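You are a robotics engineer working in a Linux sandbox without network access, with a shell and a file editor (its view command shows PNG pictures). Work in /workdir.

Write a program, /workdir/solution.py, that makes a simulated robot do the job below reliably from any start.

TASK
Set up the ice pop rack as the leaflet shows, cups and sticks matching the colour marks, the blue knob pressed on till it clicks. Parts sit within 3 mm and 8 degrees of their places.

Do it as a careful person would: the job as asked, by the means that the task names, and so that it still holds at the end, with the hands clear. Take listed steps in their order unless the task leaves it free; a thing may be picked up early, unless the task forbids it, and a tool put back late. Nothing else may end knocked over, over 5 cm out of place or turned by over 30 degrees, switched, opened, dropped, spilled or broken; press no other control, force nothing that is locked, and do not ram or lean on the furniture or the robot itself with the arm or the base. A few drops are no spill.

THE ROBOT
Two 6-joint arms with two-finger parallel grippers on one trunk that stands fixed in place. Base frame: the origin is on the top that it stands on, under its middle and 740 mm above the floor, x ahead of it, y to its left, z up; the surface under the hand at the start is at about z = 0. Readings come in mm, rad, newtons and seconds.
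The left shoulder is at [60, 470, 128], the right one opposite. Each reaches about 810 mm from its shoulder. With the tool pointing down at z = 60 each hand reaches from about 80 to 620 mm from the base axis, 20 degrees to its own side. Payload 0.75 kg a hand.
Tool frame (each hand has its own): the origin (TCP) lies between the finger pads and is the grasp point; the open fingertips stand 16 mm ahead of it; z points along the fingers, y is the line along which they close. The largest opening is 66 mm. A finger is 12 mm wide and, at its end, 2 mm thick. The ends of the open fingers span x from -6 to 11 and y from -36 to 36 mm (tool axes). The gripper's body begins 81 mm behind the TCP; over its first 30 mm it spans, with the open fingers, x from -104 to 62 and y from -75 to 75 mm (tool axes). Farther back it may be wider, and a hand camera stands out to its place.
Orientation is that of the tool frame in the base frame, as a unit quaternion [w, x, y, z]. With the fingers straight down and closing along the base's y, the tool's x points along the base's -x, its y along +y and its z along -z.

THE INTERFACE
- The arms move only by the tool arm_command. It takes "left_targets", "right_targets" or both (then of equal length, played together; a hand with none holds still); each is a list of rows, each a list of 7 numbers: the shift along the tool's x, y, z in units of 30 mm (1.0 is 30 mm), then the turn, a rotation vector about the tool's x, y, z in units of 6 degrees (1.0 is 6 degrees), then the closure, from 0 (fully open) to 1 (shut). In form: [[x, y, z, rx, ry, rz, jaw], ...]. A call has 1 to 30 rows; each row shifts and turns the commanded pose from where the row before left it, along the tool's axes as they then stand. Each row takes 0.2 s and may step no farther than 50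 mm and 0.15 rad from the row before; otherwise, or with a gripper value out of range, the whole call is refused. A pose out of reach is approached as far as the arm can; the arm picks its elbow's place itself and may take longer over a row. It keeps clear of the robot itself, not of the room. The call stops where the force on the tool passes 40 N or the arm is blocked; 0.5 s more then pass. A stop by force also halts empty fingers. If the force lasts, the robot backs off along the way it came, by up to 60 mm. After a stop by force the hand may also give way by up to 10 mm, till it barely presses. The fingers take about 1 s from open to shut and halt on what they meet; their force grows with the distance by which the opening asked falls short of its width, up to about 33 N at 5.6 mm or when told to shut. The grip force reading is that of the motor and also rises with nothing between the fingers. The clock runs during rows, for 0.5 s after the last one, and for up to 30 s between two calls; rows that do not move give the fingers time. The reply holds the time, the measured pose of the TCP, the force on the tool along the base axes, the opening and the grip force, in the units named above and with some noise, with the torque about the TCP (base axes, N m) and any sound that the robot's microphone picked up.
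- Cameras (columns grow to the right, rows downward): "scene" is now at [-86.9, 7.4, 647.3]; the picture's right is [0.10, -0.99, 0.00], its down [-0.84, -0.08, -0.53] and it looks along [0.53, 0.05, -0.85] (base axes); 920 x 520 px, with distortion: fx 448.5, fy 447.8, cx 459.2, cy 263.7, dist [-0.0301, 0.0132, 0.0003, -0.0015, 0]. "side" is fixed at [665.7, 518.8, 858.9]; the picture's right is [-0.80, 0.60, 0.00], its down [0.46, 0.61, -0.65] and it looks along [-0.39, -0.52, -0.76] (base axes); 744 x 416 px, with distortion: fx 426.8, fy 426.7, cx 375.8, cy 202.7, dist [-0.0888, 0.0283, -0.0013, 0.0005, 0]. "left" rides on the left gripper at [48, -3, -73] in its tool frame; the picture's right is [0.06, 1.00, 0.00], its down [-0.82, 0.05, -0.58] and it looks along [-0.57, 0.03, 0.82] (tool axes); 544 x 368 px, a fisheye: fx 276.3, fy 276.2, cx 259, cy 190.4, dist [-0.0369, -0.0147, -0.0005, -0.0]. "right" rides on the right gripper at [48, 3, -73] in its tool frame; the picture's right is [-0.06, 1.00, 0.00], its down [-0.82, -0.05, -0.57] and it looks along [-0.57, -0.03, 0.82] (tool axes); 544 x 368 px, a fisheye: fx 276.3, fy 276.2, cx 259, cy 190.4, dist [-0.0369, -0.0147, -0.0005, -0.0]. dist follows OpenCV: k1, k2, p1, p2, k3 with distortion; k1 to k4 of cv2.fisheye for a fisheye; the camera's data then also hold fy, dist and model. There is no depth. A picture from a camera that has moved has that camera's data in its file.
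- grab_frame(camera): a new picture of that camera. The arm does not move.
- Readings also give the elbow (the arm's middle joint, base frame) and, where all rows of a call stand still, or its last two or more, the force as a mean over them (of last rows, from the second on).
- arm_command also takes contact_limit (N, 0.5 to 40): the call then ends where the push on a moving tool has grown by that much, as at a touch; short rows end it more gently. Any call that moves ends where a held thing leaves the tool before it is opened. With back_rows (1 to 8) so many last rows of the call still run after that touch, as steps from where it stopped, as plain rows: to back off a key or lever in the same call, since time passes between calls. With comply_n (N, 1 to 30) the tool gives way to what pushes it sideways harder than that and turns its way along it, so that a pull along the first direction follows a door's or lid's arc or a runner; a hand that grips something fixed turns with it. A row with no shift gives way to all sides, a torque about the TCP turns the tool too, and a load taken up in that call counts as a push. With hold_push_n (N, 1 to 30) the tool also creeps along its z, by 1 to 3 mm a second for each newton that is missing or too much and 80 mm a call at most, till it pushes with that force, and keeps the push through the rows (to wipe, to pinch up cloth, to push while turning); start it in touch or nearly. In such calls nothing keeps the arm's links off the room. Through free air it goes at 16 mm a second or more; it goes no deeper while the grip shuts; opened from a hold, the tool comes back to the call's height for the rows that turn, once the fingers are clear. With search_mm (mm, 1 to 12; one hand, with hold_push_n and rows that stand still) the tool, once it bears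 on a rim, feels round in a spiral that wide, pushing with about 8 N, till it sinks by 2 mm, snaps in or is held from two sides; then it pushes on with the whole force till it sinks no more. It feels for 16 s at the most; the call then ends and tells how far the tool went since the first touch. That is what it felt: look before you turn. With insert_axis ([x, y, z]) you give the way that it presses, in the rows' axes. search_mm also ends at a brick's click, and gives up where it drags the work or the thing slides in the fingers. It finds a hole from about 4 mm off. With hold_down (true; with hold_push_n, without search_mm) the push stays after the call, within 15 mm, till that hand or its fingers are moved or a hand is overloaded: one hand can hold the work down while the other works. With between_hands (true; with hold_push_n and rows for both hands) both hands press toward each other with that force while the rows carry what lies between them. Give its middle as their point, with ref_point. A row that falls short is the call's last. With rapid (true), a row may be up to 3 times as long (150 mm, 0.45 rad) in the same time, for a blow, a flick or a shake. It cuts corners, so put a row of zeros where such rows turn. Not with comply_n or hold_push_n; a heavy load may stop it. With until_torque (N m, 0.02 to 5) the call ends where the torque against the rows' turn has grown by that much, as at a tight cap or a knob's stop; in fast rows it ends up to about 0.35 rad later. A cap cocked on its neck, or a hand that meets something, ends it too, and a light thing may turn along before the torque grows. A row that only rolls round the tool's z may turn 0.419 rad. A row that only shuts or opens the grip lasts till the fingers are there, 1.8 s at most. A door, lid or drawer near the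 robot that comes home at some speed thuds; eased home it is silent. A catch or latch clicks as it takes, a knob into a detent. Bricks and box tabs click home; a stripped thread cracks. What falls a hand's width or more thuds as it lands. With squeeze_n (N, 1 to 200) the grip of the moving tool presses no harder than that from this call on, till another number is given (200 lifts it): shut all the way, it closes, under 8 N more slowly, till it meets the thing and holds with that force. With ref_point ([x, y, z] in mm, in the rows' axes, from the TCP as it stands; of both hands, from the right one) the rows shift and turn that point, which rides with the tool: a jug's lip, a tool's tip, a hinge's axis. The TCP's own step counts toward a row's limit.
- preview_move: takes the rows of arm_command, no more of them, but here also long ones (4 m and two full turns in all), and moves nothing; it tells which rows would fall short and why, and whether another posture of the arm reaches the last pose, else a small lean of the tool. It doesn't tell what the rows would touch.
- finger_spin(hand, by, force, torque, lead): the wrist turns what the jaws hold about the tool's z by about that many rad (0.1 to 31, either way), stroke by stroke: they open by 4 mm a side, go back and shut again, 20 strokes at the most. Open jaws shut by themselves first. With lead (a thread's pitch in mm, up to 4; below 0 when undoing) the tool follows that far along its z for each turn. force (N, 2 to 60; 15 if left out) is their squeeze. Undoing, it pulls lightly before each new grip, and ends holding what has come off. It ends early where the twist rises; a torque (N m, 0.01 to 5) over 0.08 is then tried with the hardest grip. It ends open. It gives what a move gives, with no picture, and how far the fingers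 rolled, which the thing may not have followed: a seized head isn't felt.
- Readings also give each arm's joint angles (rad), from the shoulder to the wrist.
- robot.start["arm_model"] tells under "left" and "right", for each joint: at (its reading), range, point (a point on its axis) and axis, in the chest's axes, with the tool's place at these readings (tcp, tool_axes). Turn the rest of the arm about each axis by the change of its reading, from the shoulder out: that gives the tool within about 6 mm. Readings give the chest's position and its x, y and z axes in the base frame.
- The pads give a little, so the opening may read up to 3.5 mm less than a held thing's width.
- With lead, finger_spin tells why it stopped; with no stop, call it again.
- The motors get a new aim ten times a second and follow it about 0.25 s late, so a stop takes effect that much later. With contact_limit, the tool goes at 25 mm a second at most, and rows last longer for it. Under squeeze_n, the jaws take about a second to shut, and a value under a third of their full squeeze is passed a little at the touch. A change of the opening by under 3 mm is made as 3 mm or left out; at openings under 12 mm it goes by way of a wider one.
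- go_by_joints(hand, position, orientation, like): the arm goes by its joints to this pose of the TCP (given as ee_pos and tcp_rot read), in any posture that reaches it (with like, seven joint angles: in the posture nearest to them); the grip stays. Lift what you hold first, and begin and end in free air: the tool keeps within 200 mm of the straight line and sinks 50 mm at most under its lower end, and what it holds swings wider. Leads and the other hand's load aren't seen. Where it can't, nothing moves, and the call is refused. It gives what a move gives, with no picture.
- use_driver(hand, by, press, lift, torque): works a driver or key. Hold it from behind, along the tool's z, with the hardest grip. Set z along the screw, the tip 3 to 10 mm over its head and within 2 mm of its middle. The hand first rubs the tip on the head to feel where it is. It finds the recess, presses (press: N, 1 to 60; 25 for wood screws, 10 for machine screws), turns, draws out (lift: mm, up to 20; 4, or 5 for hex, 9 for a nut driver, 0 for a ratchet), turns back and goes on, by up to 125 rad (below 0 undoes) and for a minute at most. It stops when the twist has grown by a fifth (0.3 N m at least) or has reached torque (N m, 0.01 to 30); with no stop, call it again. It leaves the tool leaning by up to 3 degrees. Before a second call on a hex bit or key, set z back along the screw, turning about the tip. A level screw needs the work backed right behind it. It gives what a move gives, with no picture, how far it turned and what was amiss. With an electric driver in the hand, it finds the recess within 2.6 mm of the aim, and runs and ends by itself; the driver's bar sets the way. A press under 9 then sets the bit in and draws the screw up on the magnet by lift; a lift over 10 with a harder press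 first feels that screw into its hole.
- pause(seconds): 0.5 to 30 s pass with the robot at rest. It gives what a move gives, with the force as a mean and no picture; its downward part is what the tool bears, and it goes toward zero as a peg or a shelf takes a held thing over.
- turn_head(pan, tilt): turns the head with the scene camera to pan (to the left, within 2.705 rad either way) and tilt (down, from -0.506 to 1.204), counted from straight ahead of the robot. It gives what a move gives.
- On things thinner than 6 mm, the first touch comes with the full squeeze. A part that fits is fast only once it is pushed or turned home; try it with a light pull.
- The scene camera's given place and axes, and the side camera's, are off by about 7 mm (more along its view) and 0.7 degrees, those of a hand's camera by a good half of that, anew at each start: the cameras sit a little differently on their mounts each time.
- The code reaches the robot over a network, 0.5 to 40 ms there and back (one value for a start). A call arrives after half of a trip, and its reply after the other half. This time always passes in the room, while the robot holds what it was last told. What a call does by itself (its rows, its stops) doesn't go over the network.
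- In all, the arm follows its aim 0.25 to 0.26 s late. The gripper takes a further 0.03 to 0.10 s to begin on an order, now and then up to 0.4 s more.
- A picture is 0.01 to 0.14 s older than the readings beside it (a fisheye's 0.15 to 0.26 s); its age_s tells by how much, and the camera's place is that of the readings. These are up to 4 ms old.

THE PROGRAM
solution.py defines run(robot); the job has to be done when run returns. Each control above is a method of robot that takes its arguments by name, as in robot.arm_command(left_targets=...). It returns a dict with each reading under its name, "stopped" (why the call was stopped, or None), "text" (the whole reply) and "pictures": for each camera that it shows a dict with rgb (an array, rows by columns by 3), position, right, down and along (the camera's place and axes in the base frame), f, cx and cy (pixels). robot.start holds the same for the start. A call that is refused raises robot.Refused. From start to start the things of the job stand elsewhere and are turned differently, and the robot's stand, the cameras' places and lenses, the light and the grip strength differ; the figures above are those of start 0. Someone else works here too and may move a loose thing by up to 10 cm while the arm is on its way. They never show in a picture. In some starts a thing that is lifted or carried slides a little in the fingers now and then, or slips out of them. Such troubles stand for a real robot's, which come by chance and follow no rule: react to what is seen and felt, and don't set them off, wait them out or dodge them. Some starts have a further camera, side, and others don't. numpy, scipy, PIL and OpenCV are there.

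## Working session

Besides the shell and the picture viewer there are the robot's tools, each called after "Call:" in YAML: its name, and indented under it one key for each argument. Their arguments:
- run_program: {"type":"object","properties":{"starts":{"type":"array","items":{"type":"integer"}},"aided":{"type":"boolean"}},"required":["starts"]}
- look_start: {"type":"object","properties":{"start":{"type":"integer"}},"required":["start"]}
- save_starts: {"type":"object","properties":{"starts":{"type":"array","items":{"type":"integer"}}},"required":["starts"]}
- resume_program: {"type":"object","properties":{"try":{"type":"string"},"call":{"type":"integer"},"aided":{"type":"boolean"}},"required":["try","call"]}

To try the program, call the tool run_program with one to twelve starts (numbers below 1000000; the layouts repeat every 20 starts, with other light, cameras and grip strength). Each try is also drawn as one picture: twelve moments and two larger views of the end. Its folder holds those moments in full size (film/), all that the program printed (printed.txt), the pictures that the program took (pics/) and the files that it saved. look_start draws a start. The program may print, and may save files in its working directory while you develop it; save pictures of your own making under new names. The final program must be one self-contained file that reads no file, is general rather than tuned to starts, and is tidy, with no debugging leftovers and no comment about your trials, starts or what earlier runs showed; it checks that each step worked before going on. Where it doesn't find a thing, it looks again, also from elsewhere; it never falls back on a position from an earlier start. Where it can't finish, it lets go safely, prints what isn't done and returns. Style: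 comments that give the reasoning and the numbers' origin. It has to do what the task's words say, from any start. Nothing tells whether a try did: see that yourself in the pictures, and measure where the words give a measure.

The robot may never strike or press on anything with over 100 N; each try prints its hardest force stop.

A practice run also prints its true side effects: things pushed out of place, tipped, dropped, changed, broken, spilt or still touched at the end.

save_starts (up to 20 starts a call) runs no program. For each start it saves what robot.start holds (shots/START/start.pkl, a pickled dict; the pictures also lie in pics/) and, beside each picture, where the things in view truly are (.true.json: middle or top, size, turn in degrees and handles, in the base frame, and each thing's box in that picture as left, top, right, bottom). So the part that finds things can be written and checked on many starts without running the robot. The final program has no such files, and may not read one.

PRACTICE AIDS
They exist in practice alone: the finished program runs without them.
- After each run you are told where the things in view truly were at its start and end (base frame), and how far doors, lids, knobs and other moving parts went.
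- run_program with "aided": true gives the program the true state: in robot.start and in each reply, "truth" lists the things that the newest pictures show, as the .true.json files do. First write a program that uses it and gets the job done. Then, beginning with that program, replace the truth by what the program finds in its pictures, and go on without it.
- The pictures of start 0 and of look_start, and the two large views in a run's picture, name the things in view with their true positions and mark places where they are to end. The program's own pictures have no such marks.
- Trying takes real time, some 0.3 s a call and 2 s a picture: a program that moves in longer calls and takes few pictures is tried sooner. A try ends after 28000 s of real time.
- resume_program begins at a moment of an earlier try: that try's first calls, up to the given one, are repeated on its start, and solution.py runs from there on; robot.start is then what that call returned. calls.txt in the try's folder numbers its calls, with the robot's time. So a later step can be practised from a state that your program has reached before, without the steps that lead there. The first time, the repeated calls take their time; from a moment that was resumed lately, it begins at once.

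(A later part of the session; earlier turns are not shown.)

```bash
cd /workdir; cat src/27_body* src/30_view* src/40_fit*
```

```text
# ---------------------------------------------------------------- the robot's body
# An arm is worked with six angles: waist, shoulder, elbow, forearm roll, wrist pitch and wrist roll.
# Its lengths and limits are those of robot.start["arm_model"]; the outer sizes were measured in pictures.

SIDES = {"left": 1, "right": -1}
UPPER_ARM, FOREARM, HAND = np.array([60.0, 0.0, 300.0]), 300.0, 199.7
LOWEST = np.array([-2.9, -1.7, 0.3, -2.6, 0.25, -3.0])   # a little inside the stops, and off the straight
HIGHEST = np.array([2.9, 1.17, 2.95, 2.6, 2.15, 3.0])    # elbow and wrist, where the arm loses a direction
WIDEST = 66.0
PAD = np.array([3.9, 0.0, 15.4])                         # the middle of the fingertips in the tool's frame


def shoulder(hand):
    return np.array([60.0, 470.0 * SIDES[hand], 128.0])


def links(hand, q):
    """Poses of the waist, the upper arm, the forearm and the tool."""
    waist = pose(shoulder(hand), rot_z(q[0]))
    upper = waist @ pose(R=rot_y(q[1]))
    fore = upper @ pose(UPPER_ARM, rot_y(q[2]) @ rot_z(q[3]))
    return waist, upper, fore, fore @ pose((0, 0, FOREARM), rot_y(q[4]) @ rot_z(q[5])) @ pose((0, 0, HAND))


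def tool_at(hand, q):
    return links(hand, q)[3]


def joints_for(hand, T):
    """The elbow-up angles that put the tool at T; out of reach, the elbow comes out straight."""
    wrist = T[:3, 3] - HAND * T[:3, 2] - shoulder(hand)
    length, bend = norm(UPPER_ARM), np.arctan2(UPPER_ARM[0], UPPER_ARM[2])
    elbow = np.arccos(np.clip((wrist @ wrist - length ** 2 - FOREARM ** 2) / (2 * length * FOREARM), -1, 1))
    lean = np.arctan2(norm(wrist[:2]), wrist[2]) - np.arctan2(FOREARM * np.sin(elbow), length + FOREARM * np.cos(elbow))
    M = (rot_z(heading(wrist)) @ rot_y(lean + elbow)).T @ T[:3, :3]
    return np.array([heading(wrist), lean - bend, elbow + bend,
                     np.arctan2(M[1, 2], M[0, 2]), np.arccos(np.clip(M[2, 2], -1, 1)), np.arctan2(M[2, 1], -M[2, 0])])


def joints_read(hand, reading):
    turn = Rotation.from_quat(np.roll(reading[hand + "_tcp_rot"], -1))
    return joints_for(hand, pose(reading[hand + "_ee_pos"], turn.as_matrix()))


def leeway(q):
    """The angle left to the nearest joint limit."""
    return min((q - LOWEST).min(), (HIGHEST - q).min())


def finger(side, opening=0.0, pad=0.0):
    """A finger in the tool's frame. The fingers toe in: their tips meet first."""
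    levels = ((15.4 + pad, (-1.1 - pad, 8.9 + pad), (-pad, 1.4 + pad)),
              (-40.0, (-21.2 - pad, 19.5 + pad), (5.5 - pad, 26.7 + pad)))
    return np.array([(x, side * (y + opening / 2), z) for z, xs, ys in levels for x in xs for y in ys])


def finger_root(side, opening):
    levels = ((-38, (-22, 21), (4.5, 28)), (-50, (-27, 33), (5, 33)), (-72, (-30, 35), (7, 40)))
    return np.array([(x, side * (y + opening / 2), z) for z, xs, ys in levels for x in xs for y in ys])


@functools.cache
def fingers(opening, pad=0.0):
    return Shape([finger(s, opening, pad) for s in (-1, 1)] + [finger_root(s, opening) for s in (-1, 1)], 5)


def finger_blade(side):
    """A shut finger with only those edges that the real one has."""
    shape = Shape([finger(side)], 3)
    shape.keep(shape.points[:, 2] > -38)
    return shape


FINGER_BLADES = {s: finger_blade(s) for s in (-1, 1)}
# The rail, the motor and wrist, the unused camera on its bracket, and the hand camera; each 4 mm too big.
PALM = Shape([box(-36, 29, -79, 79, -115, -72), box(-42, 42, -44, 44, -235, -111),
              box(-108, -30, -26, 26, -135, -74), box(25, 66, -12, 12, -100, -62)], 12)
WAIST_BODY = Shape([box(-45, 45, -62, 62, -50, 40)], 20)
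UPPER_BODY = Shape([box(-28, 28, -45, 45, 0, 270), box(-28, 90, -45, 45, 255, 335)], 20)
FOREARM_BODY = Shape([box(-30, 30, -45, 45, -25, 325)], 20)
# The arms' feet with their supply boxes, and the head's pole, which leans back.
STAND = Shape([p for y in (-470, 470) for p in (turned((0, 112), (22, 112), at=(60, y), sides=8),
                                               turned((22, 78), (85, 66), at=(60, y), sides=8),
                                               box(-170, -20, y - 60, y + 60, 0, 65))]
              + [turned((0, 54), (25, 54), (70, 40), sides=12),
                 np.vstack([box(-28, 28, -24, 24, 50, 51), box(-135, -100, -18, 18, 500, 501)])], 12)


def camera_mount(hand):
    """The hand camera's nominal pose in the tool's frame, as the task gives it."""
    s = SIDES[hand]
    return pose([47.8, -2.85 * s, -73.3], Rotation.from_euler("xyz", [-35.05, 0, 90 - 3.45 * s], degrees=True).as_matrix())


def arm_bodies(hand, q, opening):
    """The arm as (shape, pose) pairs, from the fingers inward."""
    waist, upper, fore, tool = links(hand, q)
    return [(fingers(round(opening)), tool), (PALM, tool), (FOREARM_BODY, fore), (UPPER_BODY, upper), (WAIST_BODY, waist)]


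# ---------------------------------------------------------------- pictures

# Colours as log(red / green), log(blue / green), sampled in light and shade from white-balanced pictures.
COLOURS = {"table": [(-0.47, -0.06), (-0.7, -0.05), (-0.38, -0.24)],
           "pale": [(-0.14, -0.05), (-0.03, -0.1)],
           "wood": [(0.14, -0.47), (0.25, -0.52), (0.08, -0.33)],
           "red": [(0.45, -0.08), (0.7, -0.3), (0.9, -0.13), (1.6, -0.15)],
           "yellow": [(0.03, -0.8), (0.1, -1.3), (0.15, -2.2)],
           "green": [(-0.62, -0.48), (-0.9, -0.73), (-1.3, -1.0), (-0.5, -0.9), (-0.6, -1.4)],
           "blue": [(-0.5, 0.35), (-0.9, 0.7)]}
POP_COLOURS = ("red", "yellow", "green")


def colour_tables():
    """Each colour's share of a pixel, on a grid of the two logarithms from -2.56 to 2.56 in steps of 0.04."""
    grid = np.stack(np.meshgrid(*2 * [np.arange(-64, 64) * 0.04], indexing="ij"), -1)
    near = np.array([np.exp(-norm(grid[:, :, None] - samples, axis=-1).min(-1) / 0.05) for samples in COLOURS.values()])
    return dict(zip(COLOURS, (near / near.sum(0)).astype(np.float32)))


COLOUR_TABLES = colour_tables()


class View:
    """One picture, its lens, and the pose of its camera (x right, y down, z ahead).
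    `covers` lists the robot's own bodies, which may hide things."""

    def __init__(self, picture, covers=()):
        self.picture, self.covers = picture, list(covers)
        self.rgb = np.ascontiguousarray(picture["rgb"])
        self.height, self.width = self.rgb.shape[:2]
        self.focal = np.array([picture["f"], picture.get("fy", picture["f"])], float)
        self.centre = np.array([picture["cx"], picture["cy"]], float)
        self.dist = np.array(picture.get("dist", np.zeros(5)), float)
        self.fisheye = picture.get("model") == "fisheye"
        axes = np.column_stack([picture[k] for k in ("right", "down", "along")])
        self.T = pose(picture["position"], Rotation.from_matrix(axes).as_matrix())
        self.tone = cv2.GaussianBlur(self.rgb.astype(np.float32), (0, 0), 0.6)
        v, u = np.indices((self.height, self.width))
        # A fisheye's picture is black from 285 pixels off its centre on.
        self.clear = np.hypot(u - self.centre[0], v - self.centre[1]) < (278 if self.fisheye else np.inf)
        # The blue-green table fills much of each picture and serves as the white balance.
        r, g, b = cv2.split(self.tone + 2)
        cast = [1.15, 1, 0.92]
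        for _ in range(2):
            red, blue = r / g / cast[0], b / g / cast[2]
            self.table = (red < 0.75) & (red > 0.45) & (blue > 0.85) & (blue < 1.2) & (g > 40)
            if self.table.mean() > 0.03:
                cast = [np.median((r / g)[self.table]) / 0.62, 1, np.median((b / g)[self.table]) / 0.95]
        balanced = self.tone / np.float32(cast)
        balanced[(np.minimum(r, g) > 235) & (b < 0.8 * g)] = (250, 240, 80)   # yellow that is burnt out
        logs = np.log(balanced + 6)
        self.hue = tuple(np.clip((logs[..., c] - logs[..., 1]) / 0.04 + 64.5, 0, 127).astype(np.uint8) for c in (0, 2))
        self.paints = {}

    def robot(self):
        return grown(self.silhouette(self.covers), 1)

    def ground(self):
        """For every fourth pixel, the point at the table's level that it looks at."""
        pixels = np.stack(np.meshgrid(np.arange(1.5, self.width, 4), np.arange(1.5, self.height, 4)), -1)
        return self.on_level(pixels, 0).reshape(*pixels.shape[:2], 3)

    def paint(self, colour):
        """How much each pixel has of a colour, from 0 to 1."""
        if colour not in self.paints:
            light = np.clip(self.tone.max(2) / 35 - 1.3, 0, 1)   # the robot is grey too, but dark
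            share = 1 - light if colour == "dark" else COLOUR_TABLES[colour][self.hue]
            self.paints[colour] = share * self.clear * (light if colour == "pale" else 1)
        return self.paints[colour]

    def lens(self, points):
        """Pixels of points in the camera's frame."""
        x, y, z = np.moveaxis(points, -1, 0)
        k = self.dist
        if self.fisheye:
            r = np.hypot(x, y) + 1e-9
            a = np.minimum(np.arctan2(r, z), 1.5)
            s = a * a
            scale = a * (1 + s * (k[0] + s * (k[1] + s * (k[2] + s * k[3])))) / r
            flat = [x * scale, y * scale]
        else:
            x, y = x / np.maximum(z, 1e-3), y / np.maximum(z, 1e-3)
            s = np.minimum(x * x + y * y, 4)
            scale = 1 + s * (k[0] + s * (k[1] + s * k[4]))
            flat = [x * scale + 2 * k[2] * x * y + k[3] * (s + 2 * x * x),
                    y * scale + 2 * k[3] * x * y + k[2] * (s + 2 * y * y)]
        return np.stack(flat, -1) * self.focal + self.centre

    def pixels(self, points):
        return self.lens(apply(inv(self.T), points))

    def rays(self, pixels):
        """Unit directions in the base frame."""
        flat = (np.asarray(pixels, float).reshape(-1, 2) - self.centre) / self.focal
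        k = self.dist
        if self.fisheye:
            r = a = norm(flat, axis=1) + 1e-9
            for _ in range(8):
                s = a * a
                a = r / (1 + s * (k[0] + s * (k[1] + s * (k[2] + s * k[3]))))
            own = np.c_[flat * (np.sin(a) / r)[:, None], np.cos(a)]
        else:
            own = unit(np.c_[cv2.undistortPoints(flat[:, None], np.eye(3), k)[:, 0], np.ones(len(flat))])
        return own @ self.T[:3, :3].T

    def on_level(self, pixels, z):
        rays = self.rays(pixels)
        return self.T[:3, 3] + rays * ((z - self.T[2, 3]) / np.minimum(rays[:, 2:], -1e-3))

    def scale(self, point):
        """Pixels to a mm at a point."""
        own = apply(inv(self.T), point)
        return self.focal[0] / max(norm(own) if self.fisheye else own[2], 20)

    def silhouette(self, bodies):
        """A mask of the pixels that a list of (shape, pose) takes up."""
        mask = np.zeros((self.height, self.width), np.uint8)
        for shape, T in bodies:
            for points in shape.piece_probes:
                own = apply(inv(self.T) @ T, points)
                own = own[own[:, 2] > 0.3 * norm(own, axis=1)]
                if len(own) > 2:
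                    cv2.fillConvexPoly(mask, cv2.convexHull((self.lens(own) * 4).astype(np.int32)), 1, shift=2)
        return mask

    def shows(self, pixels, margin=2):
        u, v = np.moveaxis(pixels, -1, 0)
        inside = (u > margin) & (v > margin) & (u < self.width - 1 - margin) & (v < self.height - 1 - margin)
        return inside & self.clear[v.round().astype(int) * inside, u.round().astype(int) * inside]


def grown(mask, pixels):
    return cv2.dilate(mask.astype(np.uint8), np.ones((2 * pixels + 1,) * 2, np.uint8)) > 0


def sample(image, pixels):
    """Bilinear values of an image at an (n, m, 2) array of pixels."""
    pixels = pixels.astype(np.float32)
    return cv2.remap(image, pixels[..., 0], pixels[..., 1], cv2.INTER_LINEAR, borderMode=cv2.BORDER_REPLICATE)


# ---------------------------------------------------------------- fitting shapes to pictures

# A shape as a picture should show it: `seen` and the poses in `covers` are in the camera's frame.
Sight = collections.namedtuple("Sight", "view shape seen covers colour")


def sight(view, shape, T, covers=(), colour=None, camera=None):
    """A sight from poses in the base frame. The covers stay put in the picture if another camera pose is tried."""
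    back = inv(view.T)
    return Sight(view, shape, (back if camera is None else inv(camera)) @ T, [(s, back @ C) for s, C in covers], colour)


class Edges:
    """The edge points of a shape that a picture should show, and the picture's edges within `reach` pixels of each."""

    def __init__(self, sight, reach):
        view, shape, seen, covers, colour = sight
        index, outline = shape.edges_seen_from(inv(seen)[:3, 3])
        there = apply(seen, shape.points[index])
        keep = view.shows(view.lens(there), 4) & (there[:, 2] > 5)
        for other, T in covers:
            if keep.any():
                keep[keep] = ~other.hides(inv(T)[:3, 3], apply(inv(T), there[keep]))
        index, outline, there = index[keep], outline[keep], there[keep]
        self.view, self.points, self.outline = view, shape.points[index], outline
        self.start = view.lens(there)
        run = view.lens(there + shape.steps[index] @ seen[:3, :3].T) - self.start
        outward = view.lens(there + 0.1 * shape.outward[index] @ seen[:3, :3].T) - self.start
        along = unit(run)
        self.normal = along[:, ::-1] * [1, -1]
        self.normal *= np.where((self.normal * outward).sum(1) < 0, -1, 1)[:, None]
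        # An edge's error is alike over a dozen pixels, so that many make one measurement.
        self.worth = np.minimum(norm(run, axis=1) / 12, 1)
        steps = np.arange(-reach - 2, reach + 2.1, 0.5)
        self.peak = self.offset = np.zeros((0, len(steps) - 8))
        if not len(index):
            return
        lines = self.start[:, None] + steps[:, None] * self.normal[:, None]
        profile = sum(sample(view.tone, lines + s * along[:, None]) for s in (-1.5, 0, 1.5)) / 3
        strength = norm(profile[:, 4:-2] - profile[:, 2:-4], axis=2)
        before, here, after = strength[:, :-2], strength[:, 1:-1], strength[:, 2:]
        is_peak = (here >= before) & (here > after) & view.shows(lines[:, 4:-4])
        self.offset = steps[4:-4] + is_peak * 0.25 * (after - before) / np.maximum(2 * here - before - after, 1e-6)
        # Grain and texture give slopes of 1 to 4 grey levels a pixel, the more the brighter it is.
        faint = 2.5 + 0.025 * norm(profile[:, 4:-4], axis=2)
        self.peak = is_peak * here ** 2 / (here ** 2 + faint ** 2)
        if shape is GUIDE_HOLES:
            # Far holes are two pixels wide. That it gets darker into a hole keeps its two rims apart.
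            self.peak *= (profile[:, 5:-3] - profile[:, 3:-5]).sum(2) < 0
        elif colour:
            # An outline lies where the colour ends. Colours wash out at grazing angles, so the rest still counts a little.
            share = sample(view.paint(colour), lines)
            inside, outside = share[:, :-8], share[:, 8:]
            self.peak *= 0.25 + 0.75 * np.where(outline[:, None], inside * (1 - 0.6 * outside), np.maximum(inside, outside))

    def moved(self, seen):
        return ((self.view.lens(apply(seen, self.points)) - self.start) * self.normal).sum(1)

    def choose(self, seen, spread):
        """For each point the likeliest picture edge, and how well it agrees (0 to 1)."""
        miss = self.offset - self.moved(seen)[:, None]
        belief = self.peak * np.exp(-0.5 * (miss / spread) ** 2)
        best = np.arange(len(miss)), belief.argmax(1)
        return self.offset[best], belief[best]

    def share(self, seen):
        return self.choose(seen, 1.0)[1] @ self.worth / (self.worth.sum() + 0.5)


Fit = collections.namedtuple("Fit", "x spread shares")


def fit(sights, spread, reaches=(8, 3), start=None):
    """Adjust numbers x till the edges of sights(x) lie on the pictures' edges. x is held to zero with the
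    covariance or standard deviations `spread`. Gives x, its covariance and each sight's share of found edges."""
    spread = np.array(spread, float)
    prior = np.linalg.inv(spread) if spread.ndim == 2 else np.diag(spread ** -2.0)
    x = np.zeros(len(prior)) if start is None else np.array(start, float)
    for reach in reaches:
        sets = [Edges(s, reach) for s in sights(x)]

        def moved(x):
            return np.concatenate([e.moved(s.seen) for e, s in zip(sets, sights(x))])

        J = np.column_stack([moved(x + d) / 1e-4 for d in 1e-4 * np.eye(len(x))])
        worth = np.concatenate([e.worth for e in sets]) / 0.5 ** 2   # an edge is good to half a pixel
        for blur in np.geomspace(reach / 2, max(reach / 6, 0.8), 5):
            goal, belief = (np.concatenate(c) for c in zip(*[e.choose(s.seen, blur) for e, s in zip(sets, sights(x))]))
            weighted = J.T * worth * belief
            information = weighted @ J + prior
            x += np.linalg.solve(information, weighted @ (goal - moved(x)) - prior @ x)
    return Fit(x, np.linalg.inv(information), [e.share(s.seen) for e, s in zip(sets, sights(x))])


def search_and_fit(sights, spread, draws=2500, tries=4):
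    """Like fit, for a start that may be far off: draw x by chance, and fit the draws that meet most edges."""
    spread = np.array(spread, float)
    rng = np.random.default_rng(0)
    xs = rng.multivariate_normal(np.zeros(len(spread)), spread if spread.ndim == 2 else np.diag(spread ** 2), draws)
    xs *= rng.uniform(0.3, 1.3, (draws, 1))
    score, zero = np.zeros(draws), np.zeros(len(spread))
    nearby = [sights(d) for d in 1e-4 * np.eye(len(spread))]
    for k, s in enumerate(sights(zero)):
        e = Edges(s, 1)
        some = rng.permutation(len(e.points))[:150]
        if len(some):
            there = apply(s.seen, e.points[some])
            J = np.array([apply(other[k].seen, e.points[some]) - there for other in nearby]) / 1e-4
            pixels = s.view.lens(there + np.tensordot(xs, J, 1))
            soft = cv2.GaussianBlur(s.view.tone, (0, 0), 1.5)
            slope = norm(sample(soft, pixels + e.normal[some]) - sample(soft, pixels - e.normal[some]), axis=2)
            met = slope / (slope + 8)
            if s.colour:
                met *= 0.3 + sample(s.view.paint(s.colour), pixels - 3 * e.normal[some])
            score += met @ e.worth[some] * len(e.points) / len(some)
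    starts = [zero, *xs[np.argsort(-score)[:tries]]]
    return max((fit(sights, spread, (10, 5, 3), x) for x in starts), key=lambda f: sum(f.shares))


def varied(T, d, about):
    """T shifted by d[:3] and turned by d[3:] round its own point `about`, both in the axes that T is given in."""
    centre = apply(T, about)
    return pose(centre) @ nudge(d) @ pose(-centre) @ T


# How a shape meets a colour. In pixels: `whole` is its area, `shown` the part that is not hidden, and `gain` the
# colour that it takes in less what it lacks or leaves just outside. `quality` (up to 1) leaves out the blurred border.
Match = collections.namedtuple("Match", "whole shown gain quality")


class Patch:
    """A square of a picture on a grid of up to 49 x 49 rays: where a colour shows, and how far off the known
    things are. Pixels that are not `free` belong to another thing of that colour and tell nothing."""

    def __init__(self, view, colour, free, centre, half, covers):
        self.view, self.eye = view, view.T[:3, 3]
        self.step = max(1.0, half / 24)
        self.size = 2 * int(half / self.step) + 1
        self.corner = centre - self.step * (self.size // 2)
        pixels = self.corner + self.step * np.stack(np.meshgrid(*2 * [np.arange(self.size)]), -1)
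        self.counts = view.shows(pixels) & (sample(free.astype(np.float32), pixels) > 0.5)
        self.paint = sample(view.paint(colour), pixels) * self.counts
        self.rays = view.rays(pixels)
        self.depth = np.full((self.size, self.size), np.inf)
        for shape, T in covers:
            self.depth = np.minimum(self.depth, self.depths(shape, T))

    def depths(self, shape, T):
        to_middle = apply(T, shape.middle) - self.eye
        near = norm(np.cross(self.rays, to_middle), axis=1) < shape.radius
        depths = np.full(len(self.rays), np.inf)
        if near.any():
            depths[near] = shape.ray_entry(apply(inv(T), self.eye), self.rays[near] @ T[:3, :3]).min(1)
        return depths.reshape(self.size, self.size)

    def match(self, shape, T):
        depths = self.depths(shape, T)
        shown = (depths < self.depth + 2) & self.counts
        whole = np.isfinite(depths)
        gain = (2 * self.paint[shown] - 1).sum() - self.paint[grown(shown, 2) & ~whole].sum()
        core = shown & ~grown(~whole | (depths > self.depth + 2), 1)
        rim = grown(shown, 3) & ~grown(whole, 1) & self.counts
        quality = self.paint[core].sum() / (core.sum() + 1) - self.paint[rim].sum() / (rim.sum() + 1)
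        return Match(*self.step ** 2 * np.array([whole.sum(), shown.sum(), gain]), quality)

    def slide(self, shape, T, reach):
        """Shift the shape on its level, by up to `reach` pixels, to where its outline takes in most colour.
        Gives the gain in pixels and the pose."""
        middle = apply(T, shape.middle)
        corners = ((self.view.pixels(apply(T, shape.corners)) - self.corner) / self.step * 4).astype(np.int32)
        outline = np.zeros((self.size, self.size), np.float32)
        for piece in np.split(corners, np.cumsum([len(p) for p in shape.pieces[:-1]])):
            cv2.fillConvexPoly(outline, cv2.convexHull(piece), 1, shift=2)
        value = self.paint - (1 - self.paint) * self.counts * (self.depth > norm(middle - self.eye))
        n = max(1, int(reach / self.step))
        gain = cv2.matchTemplate(np.pad(value.astype(np.float32), n), outline, cv2.TM_CCORR)
        by = np.array(cv2.minMaxLoc(gain)[3]) - n
        there = self.view.on_level(self.view.pixels(middle) + by * self.step, middle[2])[0]
        return gain.max() * self.step ** 2, shifted(T, there - middle)
```

```bash
cd /workdir; cat src/50_world* src/60_arm*
```

```text
# ---------------------------------------------------------------- what stands where

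class Unfinished(Exception):
    """The job cannot be carried on."""


class Thing:
    def __init__(self, kind, colour, T=None):
        self.kind, self.colour = kind, colour
        self.T = T            # None while it is not known, or in a hand
        self.held = False
        self.home = None      # its seat, once it has been seen to sit there

    def __str__(self):
        return f"the {self.colour} {self.kind.name}" if self.colour in POP_COLOURS else f"the {self.kind.name}"

    @property
    def middle(self):
        return apply(self.T, self.kind.hull.middle)

    @property
    def body(self):
        return self.kind.hull, self.T


Guess = collections.namedtuple("Guess", "kind T rarity socket")


class World:
    def __init__(self):
        self.rack, self.leaflet = Thing(RACK, "pale"), Thing(LEAFLET, "pale")
        self.guide, self.battens, self.knob = Thing(GUIDE, "pale"), Thing(BATTENS, "wood"), Thing(KNOB, "blue")
        self.rests = [Thing(kind, "wood") for kind in 2 * (CUP_REST, STICK_REST)]
        self.pops = [Thing(kind, colour) for kind in (CUP, STICK) for colour in 2 * POP_COLOURS]
        self.loose = self.rests + [self.guide] + self.pops + [self.knob]
        self.marks = []       # the colour of the mark at each of SLOTS
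        self.table = None     # the table's edges, as rows of outward normal and offset

    def known(self, but=()):
        return [t for t in [self.rack, self.leaflet, self.battens] + self.loose if t.T is not None and t not in but]

    def bodies(self, but=()):
        return [t.body for t in self.known(but)]

    def inside_table(self, points):
        """How far within the table's edges points lie."""
        return -(np.asarray(points)[..., :2] @ self.table[:, :2].T + self.table[:, 2]).max(-1)

    def is_indoors(self, tool):
        """Whether a hand is well over the table from fingertips to wrist; walls stand at two of its edges."""
        return (self.inside_table(apply(tool, [(0, 0, -80), (0, 0, -HAND)])) > (110, 45)).all()

    def sockets(self, kind, but=()):
        """The holders and poses in which a part of this kind could be standing, and none is known to."""
        found = [(holder, holder.T @ pose((0, y, z))) for holder in self.known(but) if tilt(holder.T) < 10 * DEG
                 for part, y, z in SOCKETS.get(holder.kind, ()) if part is kind]
        return [(holder, T) for holder, T in found
                if not any(t.kind is kind and norm(t.T[:3, 3] - T[:3, 3]) < 15 for t in self.known(but))]

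    # ---- the fixed things, from a picture of the whole table

    def find_table(self, view):
        mask = cv2.morphologyEx(view.table.astype(np.uint8), cv2.MORPH_OPEN, np.ones((9, 9), np.uint8))
        _, labels, stats, _ = cv2.connectedComponentsWithStats(mask)
        v, u = np.nonzero((labels > 0) & (stats[labels, 4] > 1500) & (np.indices(mask.shape) % 4 == 0).all(0))
        self.table = ConvexHull(view.on_level(np.c_[u, v], 0)[:, :2]).equations

    def find_rack(self, view):
        """Look for a row of six colour marks, two of each colour, with grey between and around them."""
        pop = cv2.GaussianBlur(sum(view.paint(c) for c in POP_COLOURS), (0, 0), 1.5)
        marks = np.array([(-34.7, y, -7) for y in SLOTS])
        around = np.array([(-34.7, 0, -7), (-34.7, 135, -7), (-34.7, -135, -7), *(marks + (0, 0, -22))])
        places = np.array(list(itertools.product(range(120, 620, 5), range(-380, 380, 5), [DECK]))).reshape(100, -1, 3)
        tries = []
        for yaw in np.arange(-40, 41, 2.5) * DEG:
            on, off = ([sample(pop, view.pixels(places + p)) for p in ps @ rot_z(yaw).T] for ps in (marks, around))
            score = np.sum(on, 0) - np.sum(off, 0)
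            tries.append((score.max(), pose(places.reshape(-1, 3)[score.argmax()], rot_z(yaw))))
        for _, T in sorted(tries, key=lambda t: -t[0])[:5]:
            found = fit(lambda d: [sight(view, RACK.shape, varied(T, d, (0, 0, 0)), view.covers)],
                        [10, 10, 8, 0.012, 0.012, 0.04], (6, 4, 3))
            T = varied(T, found.x, (0, 0, 0))
            shares = np.array([sample(view.paint(c), view.pixels(apply(T, marks))[None])[0] for c in POP_COLOURS])
            colours = [POP_COLOURS[i] for i in shares.argmax(0)]
            if found.shares[0] > 0.5 and shares.max(0).min() > 0.3 and sorted(colours) == sorted(2 * POP_COLOURS):
                self.marks = colours
                self.rack.T = pose(view.on_level(view.pixels(T[:3, 3]), DECK)[0], rot_z(heading(T[:, 0])))
                return True
        return False

    def find_leaflet(self, view):
        """The leaflet is the big pale board behind the rack."""
        hidden = grown(view.silhouette(view.covers + [self.rack.body]), 2)
        pale = cv2.GaussianBlur(view.paint("pale"), (0, 0), 2)
        value = np.pad(((2 * pale - 1) * ~hidden).astype(np.float32)[1:-1, 1:-1], 1)
        face = np.array([(148 * h, y, 257 * h) for h in np.linspace(0.03, 0.97, 9) for y in np.linspace(-200, 200, 13)])
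        places = np.array(list(itertools.product(range(60, 460, 10), range(-300, 300, 10), [-DECK])))
        places = apply(self.rack.T, places)[:, None]
        tries = []
        for yaw in np.arange(-30, 31, 5) * DEG:
            score = sample(value, view.pixels(places + face @ rot_z(yaw).T)).sum(1)
            tries.append((score.max(), pose(places[score.argmax(), 0], rot_z(yaw))))
        fits = [(fit(lambda d: [sight(view, LEAFLET.shape, varied(T, d, (0, 0, 0)), view.covers, "pale")],
                     [20, 20, 2, 0.005, 0.01, 0.1], (16, 8, 4)), T) for _, T in sorted(tries, key=lambda t: -t[0])[:3]]
        found, T = max(fits, key=lambda f: f[0].shares[0])
        if found.shares[0] > 0.35:
            self.leaflet.T = varied(T, found.x, (0, 0, 0))
        return self.leaflet.T is not None

    # ---- the loose things, from any picture

    def free_pixels(self, view, colour, but=()):
        """Where a colour would be news: over the table, off the robot, and off the known things that have it.
        The floor's tiles are red too."""
        taken = [t.body for t in self.known(but) if t.colour == colour and t.kind is not BATTENS]
        taken += [(MARK.hull, self.rack.T @ pose((0, y, 0))) for y, c in zip(SLOTS, self.marks) if c == colour]
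        over_table = cv2.resize((self.inside_table(view.ground) > 25).astype(np.uint8), (view.width, view.height))
        return (over_table > 0) & ~(grown(view.silhouette(taken), 2) | view.robot)

    def covers(self, view, but=()):
        return view.covers + [(t.kind.shape if t.kind is GUIDE else t.kind.hull, t.T) for t in self.known(but)]

    def refine(self, view, guess, colour, but=(), loosely=False):
        """Fit a guess to the edges. A thing that rests as guessed is held to that level and tilt."""
        kind, T = guess[:2]
        middle, eye = apply(T, kind.hull.middle), view.T[:3, 3]
        sightline = unit(middle - eye)
        covers = [(s, C) for s, C in self.covers(view, but)
                  if norm(np.cross(apply(C, s.middle) - eye, sightline)) < s.radius + kind.hull.radius + 10]
        spread = [8, 8, 10, 0.25, 0.25, 0.25] if loosely else [8, 8, 2.5, 0.015, 0.015, 0.2]
        reach = int(np.clip(6 * view.scale(middle), 4, 12))
        found = fit(lambda d: [sight(view, kind.shape, varied(T, d, kind.hull.middle), covers, colour)],
                    spread, (reach, (reach + 3) // 2, 3))
        return varied(T, found.x, kind.hull.middle), found.shares[0]

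    def guesses(self, view, kind, pixel):
        """The ways in which a thing of this kind could be standing or lying so as to show at that pixel."""
        for _, T in self.sockets(kind):
            if norm(view.pixels(T[:3, 3]) - pixel) < (kind.hull.radius + 12) * view.scale(T[:3, 3]):
                yield Guess(kind, T, 0, True)
        tops = [t for t in self.known() if tilt(t.T) < 10 * DEG and t.kind is not LEAFLET and len(kind.lies) > 1]
        grounds = [(0.0, None)] + [(t.T[2, 3], t) for t in tops] + [(14.0, None)] * (kind is GUIDE)
        for (R, rarity), (level, ground) in itertools.product(kind.lies, grounds):
            height = apply(kind.resting(R, (0, 0), level), kind.hull.middle)[2]
            xy = view.on_level(pixel, height)[0, :2]
            if ground and (np.abs(apply(inv(ground.T), [*xy, level])[:2]) > ground.kind.hull.half[:2] + 10).any():
                continue
            if self.inside_table(xy) > 0:
                span = 2 * np.pi / kind.spins if abs(R[2, 2]) > 0.999 else 2 * np.pi
                for yaw in np.arange(0, span - 0.01, (7.5 if kind.hull.radius > 100 else 15) * DEG if span > 1 else 1):
                    yield Guess(kind, kind.resting(rot_z(yaw) @ R, xy, level), rarity + bool(ground), False)

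    def explain(self, view, colour, kinds, free, pixel, hints=()):
        """The kind and pose that best explain the colour round a pixel, or None."""
        guesses = [g for kind in kinds for g in self.guesses(view, kind, pixel)] + list(hints)
        if not guesses:
            return None
        radius = max(g.kind.hull.radius * view.scale(g.T[:3, 3]) for g in guesses[::7])
        patch = Patch(view, colour, free, pixel, 1.5 * radius + 4, self.covers(view))
        slid = []
        for g in guesses:
            gain, T = patch.slide(g.kind.hull, g.T, 8 * view.scale(g.T[:3, 3]) if g.socket else 0.7 * radius)
            slid.append((gain, g._replace(T=T)))
        shortlist, taken = [], collections.Counter()
        for _, g in sorted(slid, key=lambda s: -s[0]):
            group = g.kind, g.socket, round(g.T[2, 3]), round(g.T[2, 2], 2)
            taken[group] += 1
            if taken[group] <= 3 and (g.socket or clearance([(g.kind.hull, g.T)], self.bodies(), 0) > -9):
                shortlist.append((patch.match(g.kind.hull, g.T).gain * (1 - 0.04 * g.rarity), g))
        results = []
        for _, g in sorted(shortlist, key=lambda s: -s[0])[:5]:
            loosely = view.fisheye and g.rarity > 1
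            T, share = self.refine(view, g, colour, loosely=loosely or 0.8 < g.T[2, 2] < 0.99)
            results.append((patch.match(g.kind.hull, T), share, g._replace(T=T)))
        most = max((m.shown * m.quality for m, _, _ in results), default=0) + 1
        results = [(m.gain / most + 0.7 * share - 0.04 * g.rarity, g) for m, share, g in results
                   if m.quality > 0.6 and m.shown > max(25, 0.2 * m.whole) and share > 0.25]
        return max(results, key=lambda r: r[0])[1] if results else None

    def search(self, view, colour, reach=np.inf):
        """Look for the missing things of one colour, no farther than `reach` from the camera."""
        tried = np.zeros((view.height, view.width), bool)
        for _ in range(16):
            missing = [t for t in self.loose if t.colour == colour and t.T is None and not t.held]
            if not missing:
                return
            free = self.free_pixels(view, colour)
            news = ((view.paint(colour) > 0.5) & free & ~tried).astype(np.uint8)
            count, labels, stats, centres = cv2.connectedComponentsWithStats(cv2.erode(news, np.ones((2, 2), np.uint8)))
            spots = [i for i in range(1, count) if stats[i, 4] > 15 and self.may_hold_a_thing(view, centres[i], reach)]
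            if not spots:
                return
            spot = max(spots, key=lambda i: stats[i, 4])
            found = self.explain(view, colour, {t.kind: t for t in missing}, free, centres[spot])
            if found:
                next(t for t in missing if t.kind is found.kind).T = found.T
            else:
                tried |= grown(labels == spot, 2)

    def may_hold_a_thing(self, view, pixel, reach):
        """Whether a ray gets down to the parts' height over the table without meeting the leaflet first."""
        high, eye = view.on_level(pixel, 80), view.T[:3, 3]
        back = inv(self.leaflet.T)
        return (self.inside_table(high[0]) > 0 and norm(high[0] - eye) < reach
                and not LEAFLET.hull.hides(apply(back, eye), apply(back, high))[0])

    def recheck(self, view, thing):
        """Follow a known thing by up to a centimetre; forget it where the picture shows that it is gone.
        Gives whether it was seen."""
        hull, scale, pixel = thing.kind.hull, view.scale(thing.middle), view.pixels(thing.middle)
        if not view.shows(pixel) or apply(inv(view.T), thing.middle)[2] < 20:
            return False
        patch = Patch(view, thing.colour, self.free_pixels(view, thing.colour, [thing]), pixel,
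                      (hull.radius + 14) * scale + 4, self.covers(view, [thing]))
        before = patch.match(hull, thing.T)
        if before.shown < max(25, 0.3 * before.whole):
            return False
        loosely = view.fisheye and 0.4 < thing.T[2, 2] < 0.995
        T, _ = max((self.refine(view, Guess(thing.kind, T, 0, False), thing.colour, [thing], loosely)
                    for T in (thing.T, patch.slide(hull, thing.T, 10 * scale)[1])), key=lambda f: f[1])
        after = patch.match(hull, T)
        if max(before.quality, after.quality) < 0.55:
            thing.T = None
        elif after.quality > max(before.quality - 0.05, 0.55):
            thing.T = T
        return thing.T is not None

    def update(self, view, reach=np.inf):
        """Bring the loose things within `reach` of the camera up to date."""
        for colour in ("wood", "pale") + POP_COLOURS + ("blue",):
            for thing in self.loose:
                if (thing.colour == colour and thing.T is not None and not thing.home
                        and norm(thing.middle - view.T[:3, 3]) < reach):
                    self.recheck(view, thing)
            self.search(view, colour, reach)
        guide = self.guide.T
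        if guide is not None and abs(guide[2, 3] - 22) < 6 and tilt(guide) < 5 * DEG:
            self.battens.T = pose((*guide[:2, 3], 14), rot_z(heading(guide[:, 0])))


# ---------------------------------------------------------------- moving a soft arm

class Slipped(Exception):
    """The part has left the fingers."""


def jacobian(hand, q, point):
    """Shift of a point of the tool and turn of the tool, in the base axes, for a radian at each joint."""
    T = tool_at(hand, q)
    return np.column_stack([miss(T, tool_at(hand, q + d), point) / 1e-5 for d in 1e-5 * np.eye(6)])


def miss(T, goal, point):
    return np.r_[apply(goal, point) - apply(T, point), Rotation.from_matrix(goal[:3, :3] @ T[:3, :3].T).as_rotvec()]


class Lag:
    """How far each joint's aim has to lead the joint, which friction and the arm's weight hold back.

    The lead is weights . (1, load, way, way * |load|), with way = +-1 as the joint turns. It differs from
    start to start, so a Kalman filter learns the weights; it begins with those of test moves, in mrad."""
    WEIGHTS = [(0, 0, 2, 0), (8, -22, 5, 12), (3, -8, 7, 0), (0, 0, 4, 0), (0, 0, 5, 0), (0, 0, 3.5, 0)]
    SPREADS = [(3, 1, 1, 1), (12, 25, 3, 4), (8, 20, 3, 3), (3, 20, 2, 3), (4, 30, 2, 5), (3, 1, 2, 1)]
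    SCATTER = np.array([1.0, 1.5, 2.0, 3.0, 3.0, 3.0]) / 1000   # of where a joint comes to rest

    def __init__(self, hand):
        self.hand = hand
        self.weights = np.array(self.WEIGHTS) / 1000
        self.spread = np.array([np.diag(np.square(s)) for s in np.array(self.SPREADS) / 1000])

    def terms(self, q, way):
        load = -jacobian(self.hand, q, (0, 0, -100))[2] / 500
        return np.c_[np.ones(6), load, way, way * np.abs(load)]

    def lead(self, q, way):
        return (self.weights * self.terms(q, way)).sum(1)

    def learn(self, q, way, lead):
        for j, terms in enumerate(self.terms(q, way)):
            if way[j]:
                self.spread[j] += np.diag([0.7, 0, 0.4, 0]) ** 2 * self.SCATTER[j] ** 2
                gain = self.spread[j] @ terms / (terms @ self.spread[j] @ terms + self.SCATTER[j] ** 2)
                self.weights[j] += gain * (lead[j] - self.weights[j] @ terms)
                self.spread[j] -= np.outer(gain, terms @ self.spread[j])


class Arm:
    """One arm. `angles` are as read, `q` and `tool` as they truly are, and `aim` is what the motors were told."""

    def __init__(self, robot, hand):
        self.robot, self.hand = robot, hand
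        self.offsets, self.mount, self.lag = np.zeros(6), camera_mount(hand), Lag(hand)
        self.jaw = 0.0
        self.load = self.grip = None   # the thing in the fingers, and its pose in the tool's frame
        self.width = 0.0               # the opening with which it was taken
        self.drift = np.zeros(3)       # how far off its place this hand's camera has lately seen the rack
        self.clicked = False
        self.read(robot.start)
        self.aim, self.adrift = self.angles, True

    def read(self, reply):
        self.reply = reply
        self.angles, self.opening = joints_read(self.hand, reply), reply[self.hand + "_width"]
        self.lift = reply[self.hand + "_contact_force"][2]
        self.clicked |= any(word in str(reply.get("heard")) for word in ("snap", "click"))

    @property
    def q(self):
        return self.angles + self.offsets

    @property
    def tool(self):
        return tool_at(self.hand, self.q)

    def bodies(self, q=None, opening=None):
        q = self.q if q is None else q
        own = arm_bodies(self.hand, q, self.opening if opening is None else opening)
        return own + ([(self.load.kind.hull, own[0][1] @ self.grip)] if self.load else [])

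    def send(self, aims, **options):
        """Give the motors these aims, a row for each, or more where one would be too long.
        Gives whether the rows ran to their end."""
        chain = [self.aim]
        for aim in aims:
            far, turn = gap(tool_at(self.hand, chain[-1]), tool_at(self.hand, aim))
            chain += list(np.linspace(chain[-1], aim, 2 + int(max(far / 45, turn / 0.135)))[1:])
        poses = [tool_at(self.hand, aim) for aim in chain]
        rows = [[*(as_nudge(inv(a) @ b) / np.repeat([30, 6 * DEG], 3)).tolist(), self.jaw] for a, b in zip(poses, poses[1:])]
        for first in range(0, len(rows), 30):
            self.read(self.robot.arm_command(**{self.hand + "_targets": rows[first:first + 30]}, **options))
            stopped = self.reply["stopped"]
            self.aim = chain[min(first + 30, len(rows))]
            if stopped:
                note("stop", stopped)  #D
                self.aim, self.adrift = self.angles, True
            if self.load and self.opening < self.width - 6:
                raise Slipped
            if stopped:
                return False
        return True

    def anchor(self):
        """Rows are steps from the last aim, which a stop leaves unsure; this gives the arm an outright one."""
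        if self.adrift:
            T = tool_at(self.hand, self.aim)
            turn = np.roll(Rotation.from_matrix(T[:3, :3]).as_quat(), 1)
            with contextlib.suppress(self.robot.Refused):
                self.read(self.robot.go_by_joints(hand=self.hand, position=T[:3, 3].tolist(), orientation=turn.tolist(),
                                                  like=list(self.reply[self.hand + "_joint angles"])))
                self.adrift = False

    def aim_for(self, q, way, held):
        """The aim that takes each joint to q going that way. One with no way keeps its aim, and its friction holds it."""
        return np.where(way != 0, q - self.offsets + self.lag.lead(q, way), held)

    def follow(self, path):
        """Take the joints through a list of true angles."""
        self.anchor()
        path = np.vstack([self.q, path])
        ways = np.sign(np.diff(path, axis=0)) * (np.abs(path - path[0]).max(0) > Lag.SCATTER / 3)
        aims = [self.aim]
        for q, way in zip(path, [ways[0], *ways]):
            aims.append(self.aim_for(q, way, aims[-1]))
        done = self.send(aims[1:] + aims[-1:])
        if done:
            self.lag.learn(self.q, ways[-1], self.aim - self.angles)
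        return done

    def glide(self, T, stride=15.0):
        """Move the tool straight to T, by `stride` mm a row."""
        far, turn = gap(self.tool, T)
        shares = np.linspace(0, 1, 2 + int(max(far / stride, turn / 0.06)))[1:]
        path = [joints_for(self.hand, between(self.tool, T, s)) for s in shares]
        return min(map(leeway, path)) > -0.04 and self.follow(path)

    def feel(self, T, stride, push=7.0):
        """Move the tool straight down to T, `stride` mm a call, till something holds it back. Gives whether it got there.
        The robot's own stop at a touch is of no use here: each joint that turns round changes the force read by
        up to 25 N. Only its upward part stays steady on the way down."""
        self.anchor()
        start, q, along, calm = self.tool, self.q, 0.0, np.inf
        far, way = gap(start, T)[0], unit(T[:3, 3] - start[:3, 3])
        while (got := (self.tool[:3, 3] - start[:3, 3]) @ way) < far - 0.5:
            if along:
                calm = min(calm, max(self.lift, 4))
            note("feel", along, got, far, self.reply[self.hand + "_contact_force"])  #D
            if along > got + 9 or along and self.lift > calm + push:
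                return False
            along += np.clip(far - got, 1, stride)
            goal = joints_for(self.hand, shifted(between(start, T, min(along / far, 1)), max(along - far, 0) * way))
            ways = np.sign(goal - q) * (np.abs(goal - q) > Lag.SCATTER / 5)
            if not self.send([self.aim_for(q + share * (goal - q), ways, self.aim) for share in (0.5, 1)]):
                return False
            q = np.where(ways != 0, goal, q)
        return True

    def trim(self, T, point, tolerance, tries=4):
        """Bring a point of the tool and the tool's turn to T, within tolerances along and about the base axes.
        Each joint that moves adds its own scatter, so only those move that are worth it."""
        for _ in range(tries):
            error = miss(self.tool, T, point) / tolerance
            if np.abs(error).max() < 1:
                return True
            J = jacobian(self.hand, self.q, point) / np.array(tolerance)[:, None]
            options = []
            for used in itertools.product((0, 1), repeat=6):
                step = np.linalg.lstsq(J * used, error, rcond=None)[0] * used
                options.append((norm(J @ step - error) ** 2 + norm(J * used * Lag.SCATTER) ** 2 / 2, step))
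            step = min(options, key=lambda o: o[0])[1]
            if not step.any() or leeway(self.q + step) < -0.04 or not self.follow([self.q + step]):
                break
        return np.abs(miss(self.tool, T, point) / tolerance).max() < 1

    def press(self):
        """Push straight down till something clicks, or nearly till the robot's stop at 40 N, and ease off again.
        The arm gives like a spring of 0.5 to 1.5 N a mm, so the aim has to go far beyond the touch."""
        aim = self.aim
        for by in range(6, 100, 6):
            if self.clicked or self.lift > 36:
                break
            if not self.send([joints_for(self.hand, shifted(tool_at(self.hand, aim), -by * UP))]):
                return
            note("press", by, self.tool[:3, 3], self.reply[self.hand + "_contact_force"])  #D
        self.send([aim])

    def set_jaws(self, opening):
        self.jaw = float(1 - min(opening, WIDEST) / WIDEST)
        self.send([self.aim])
```

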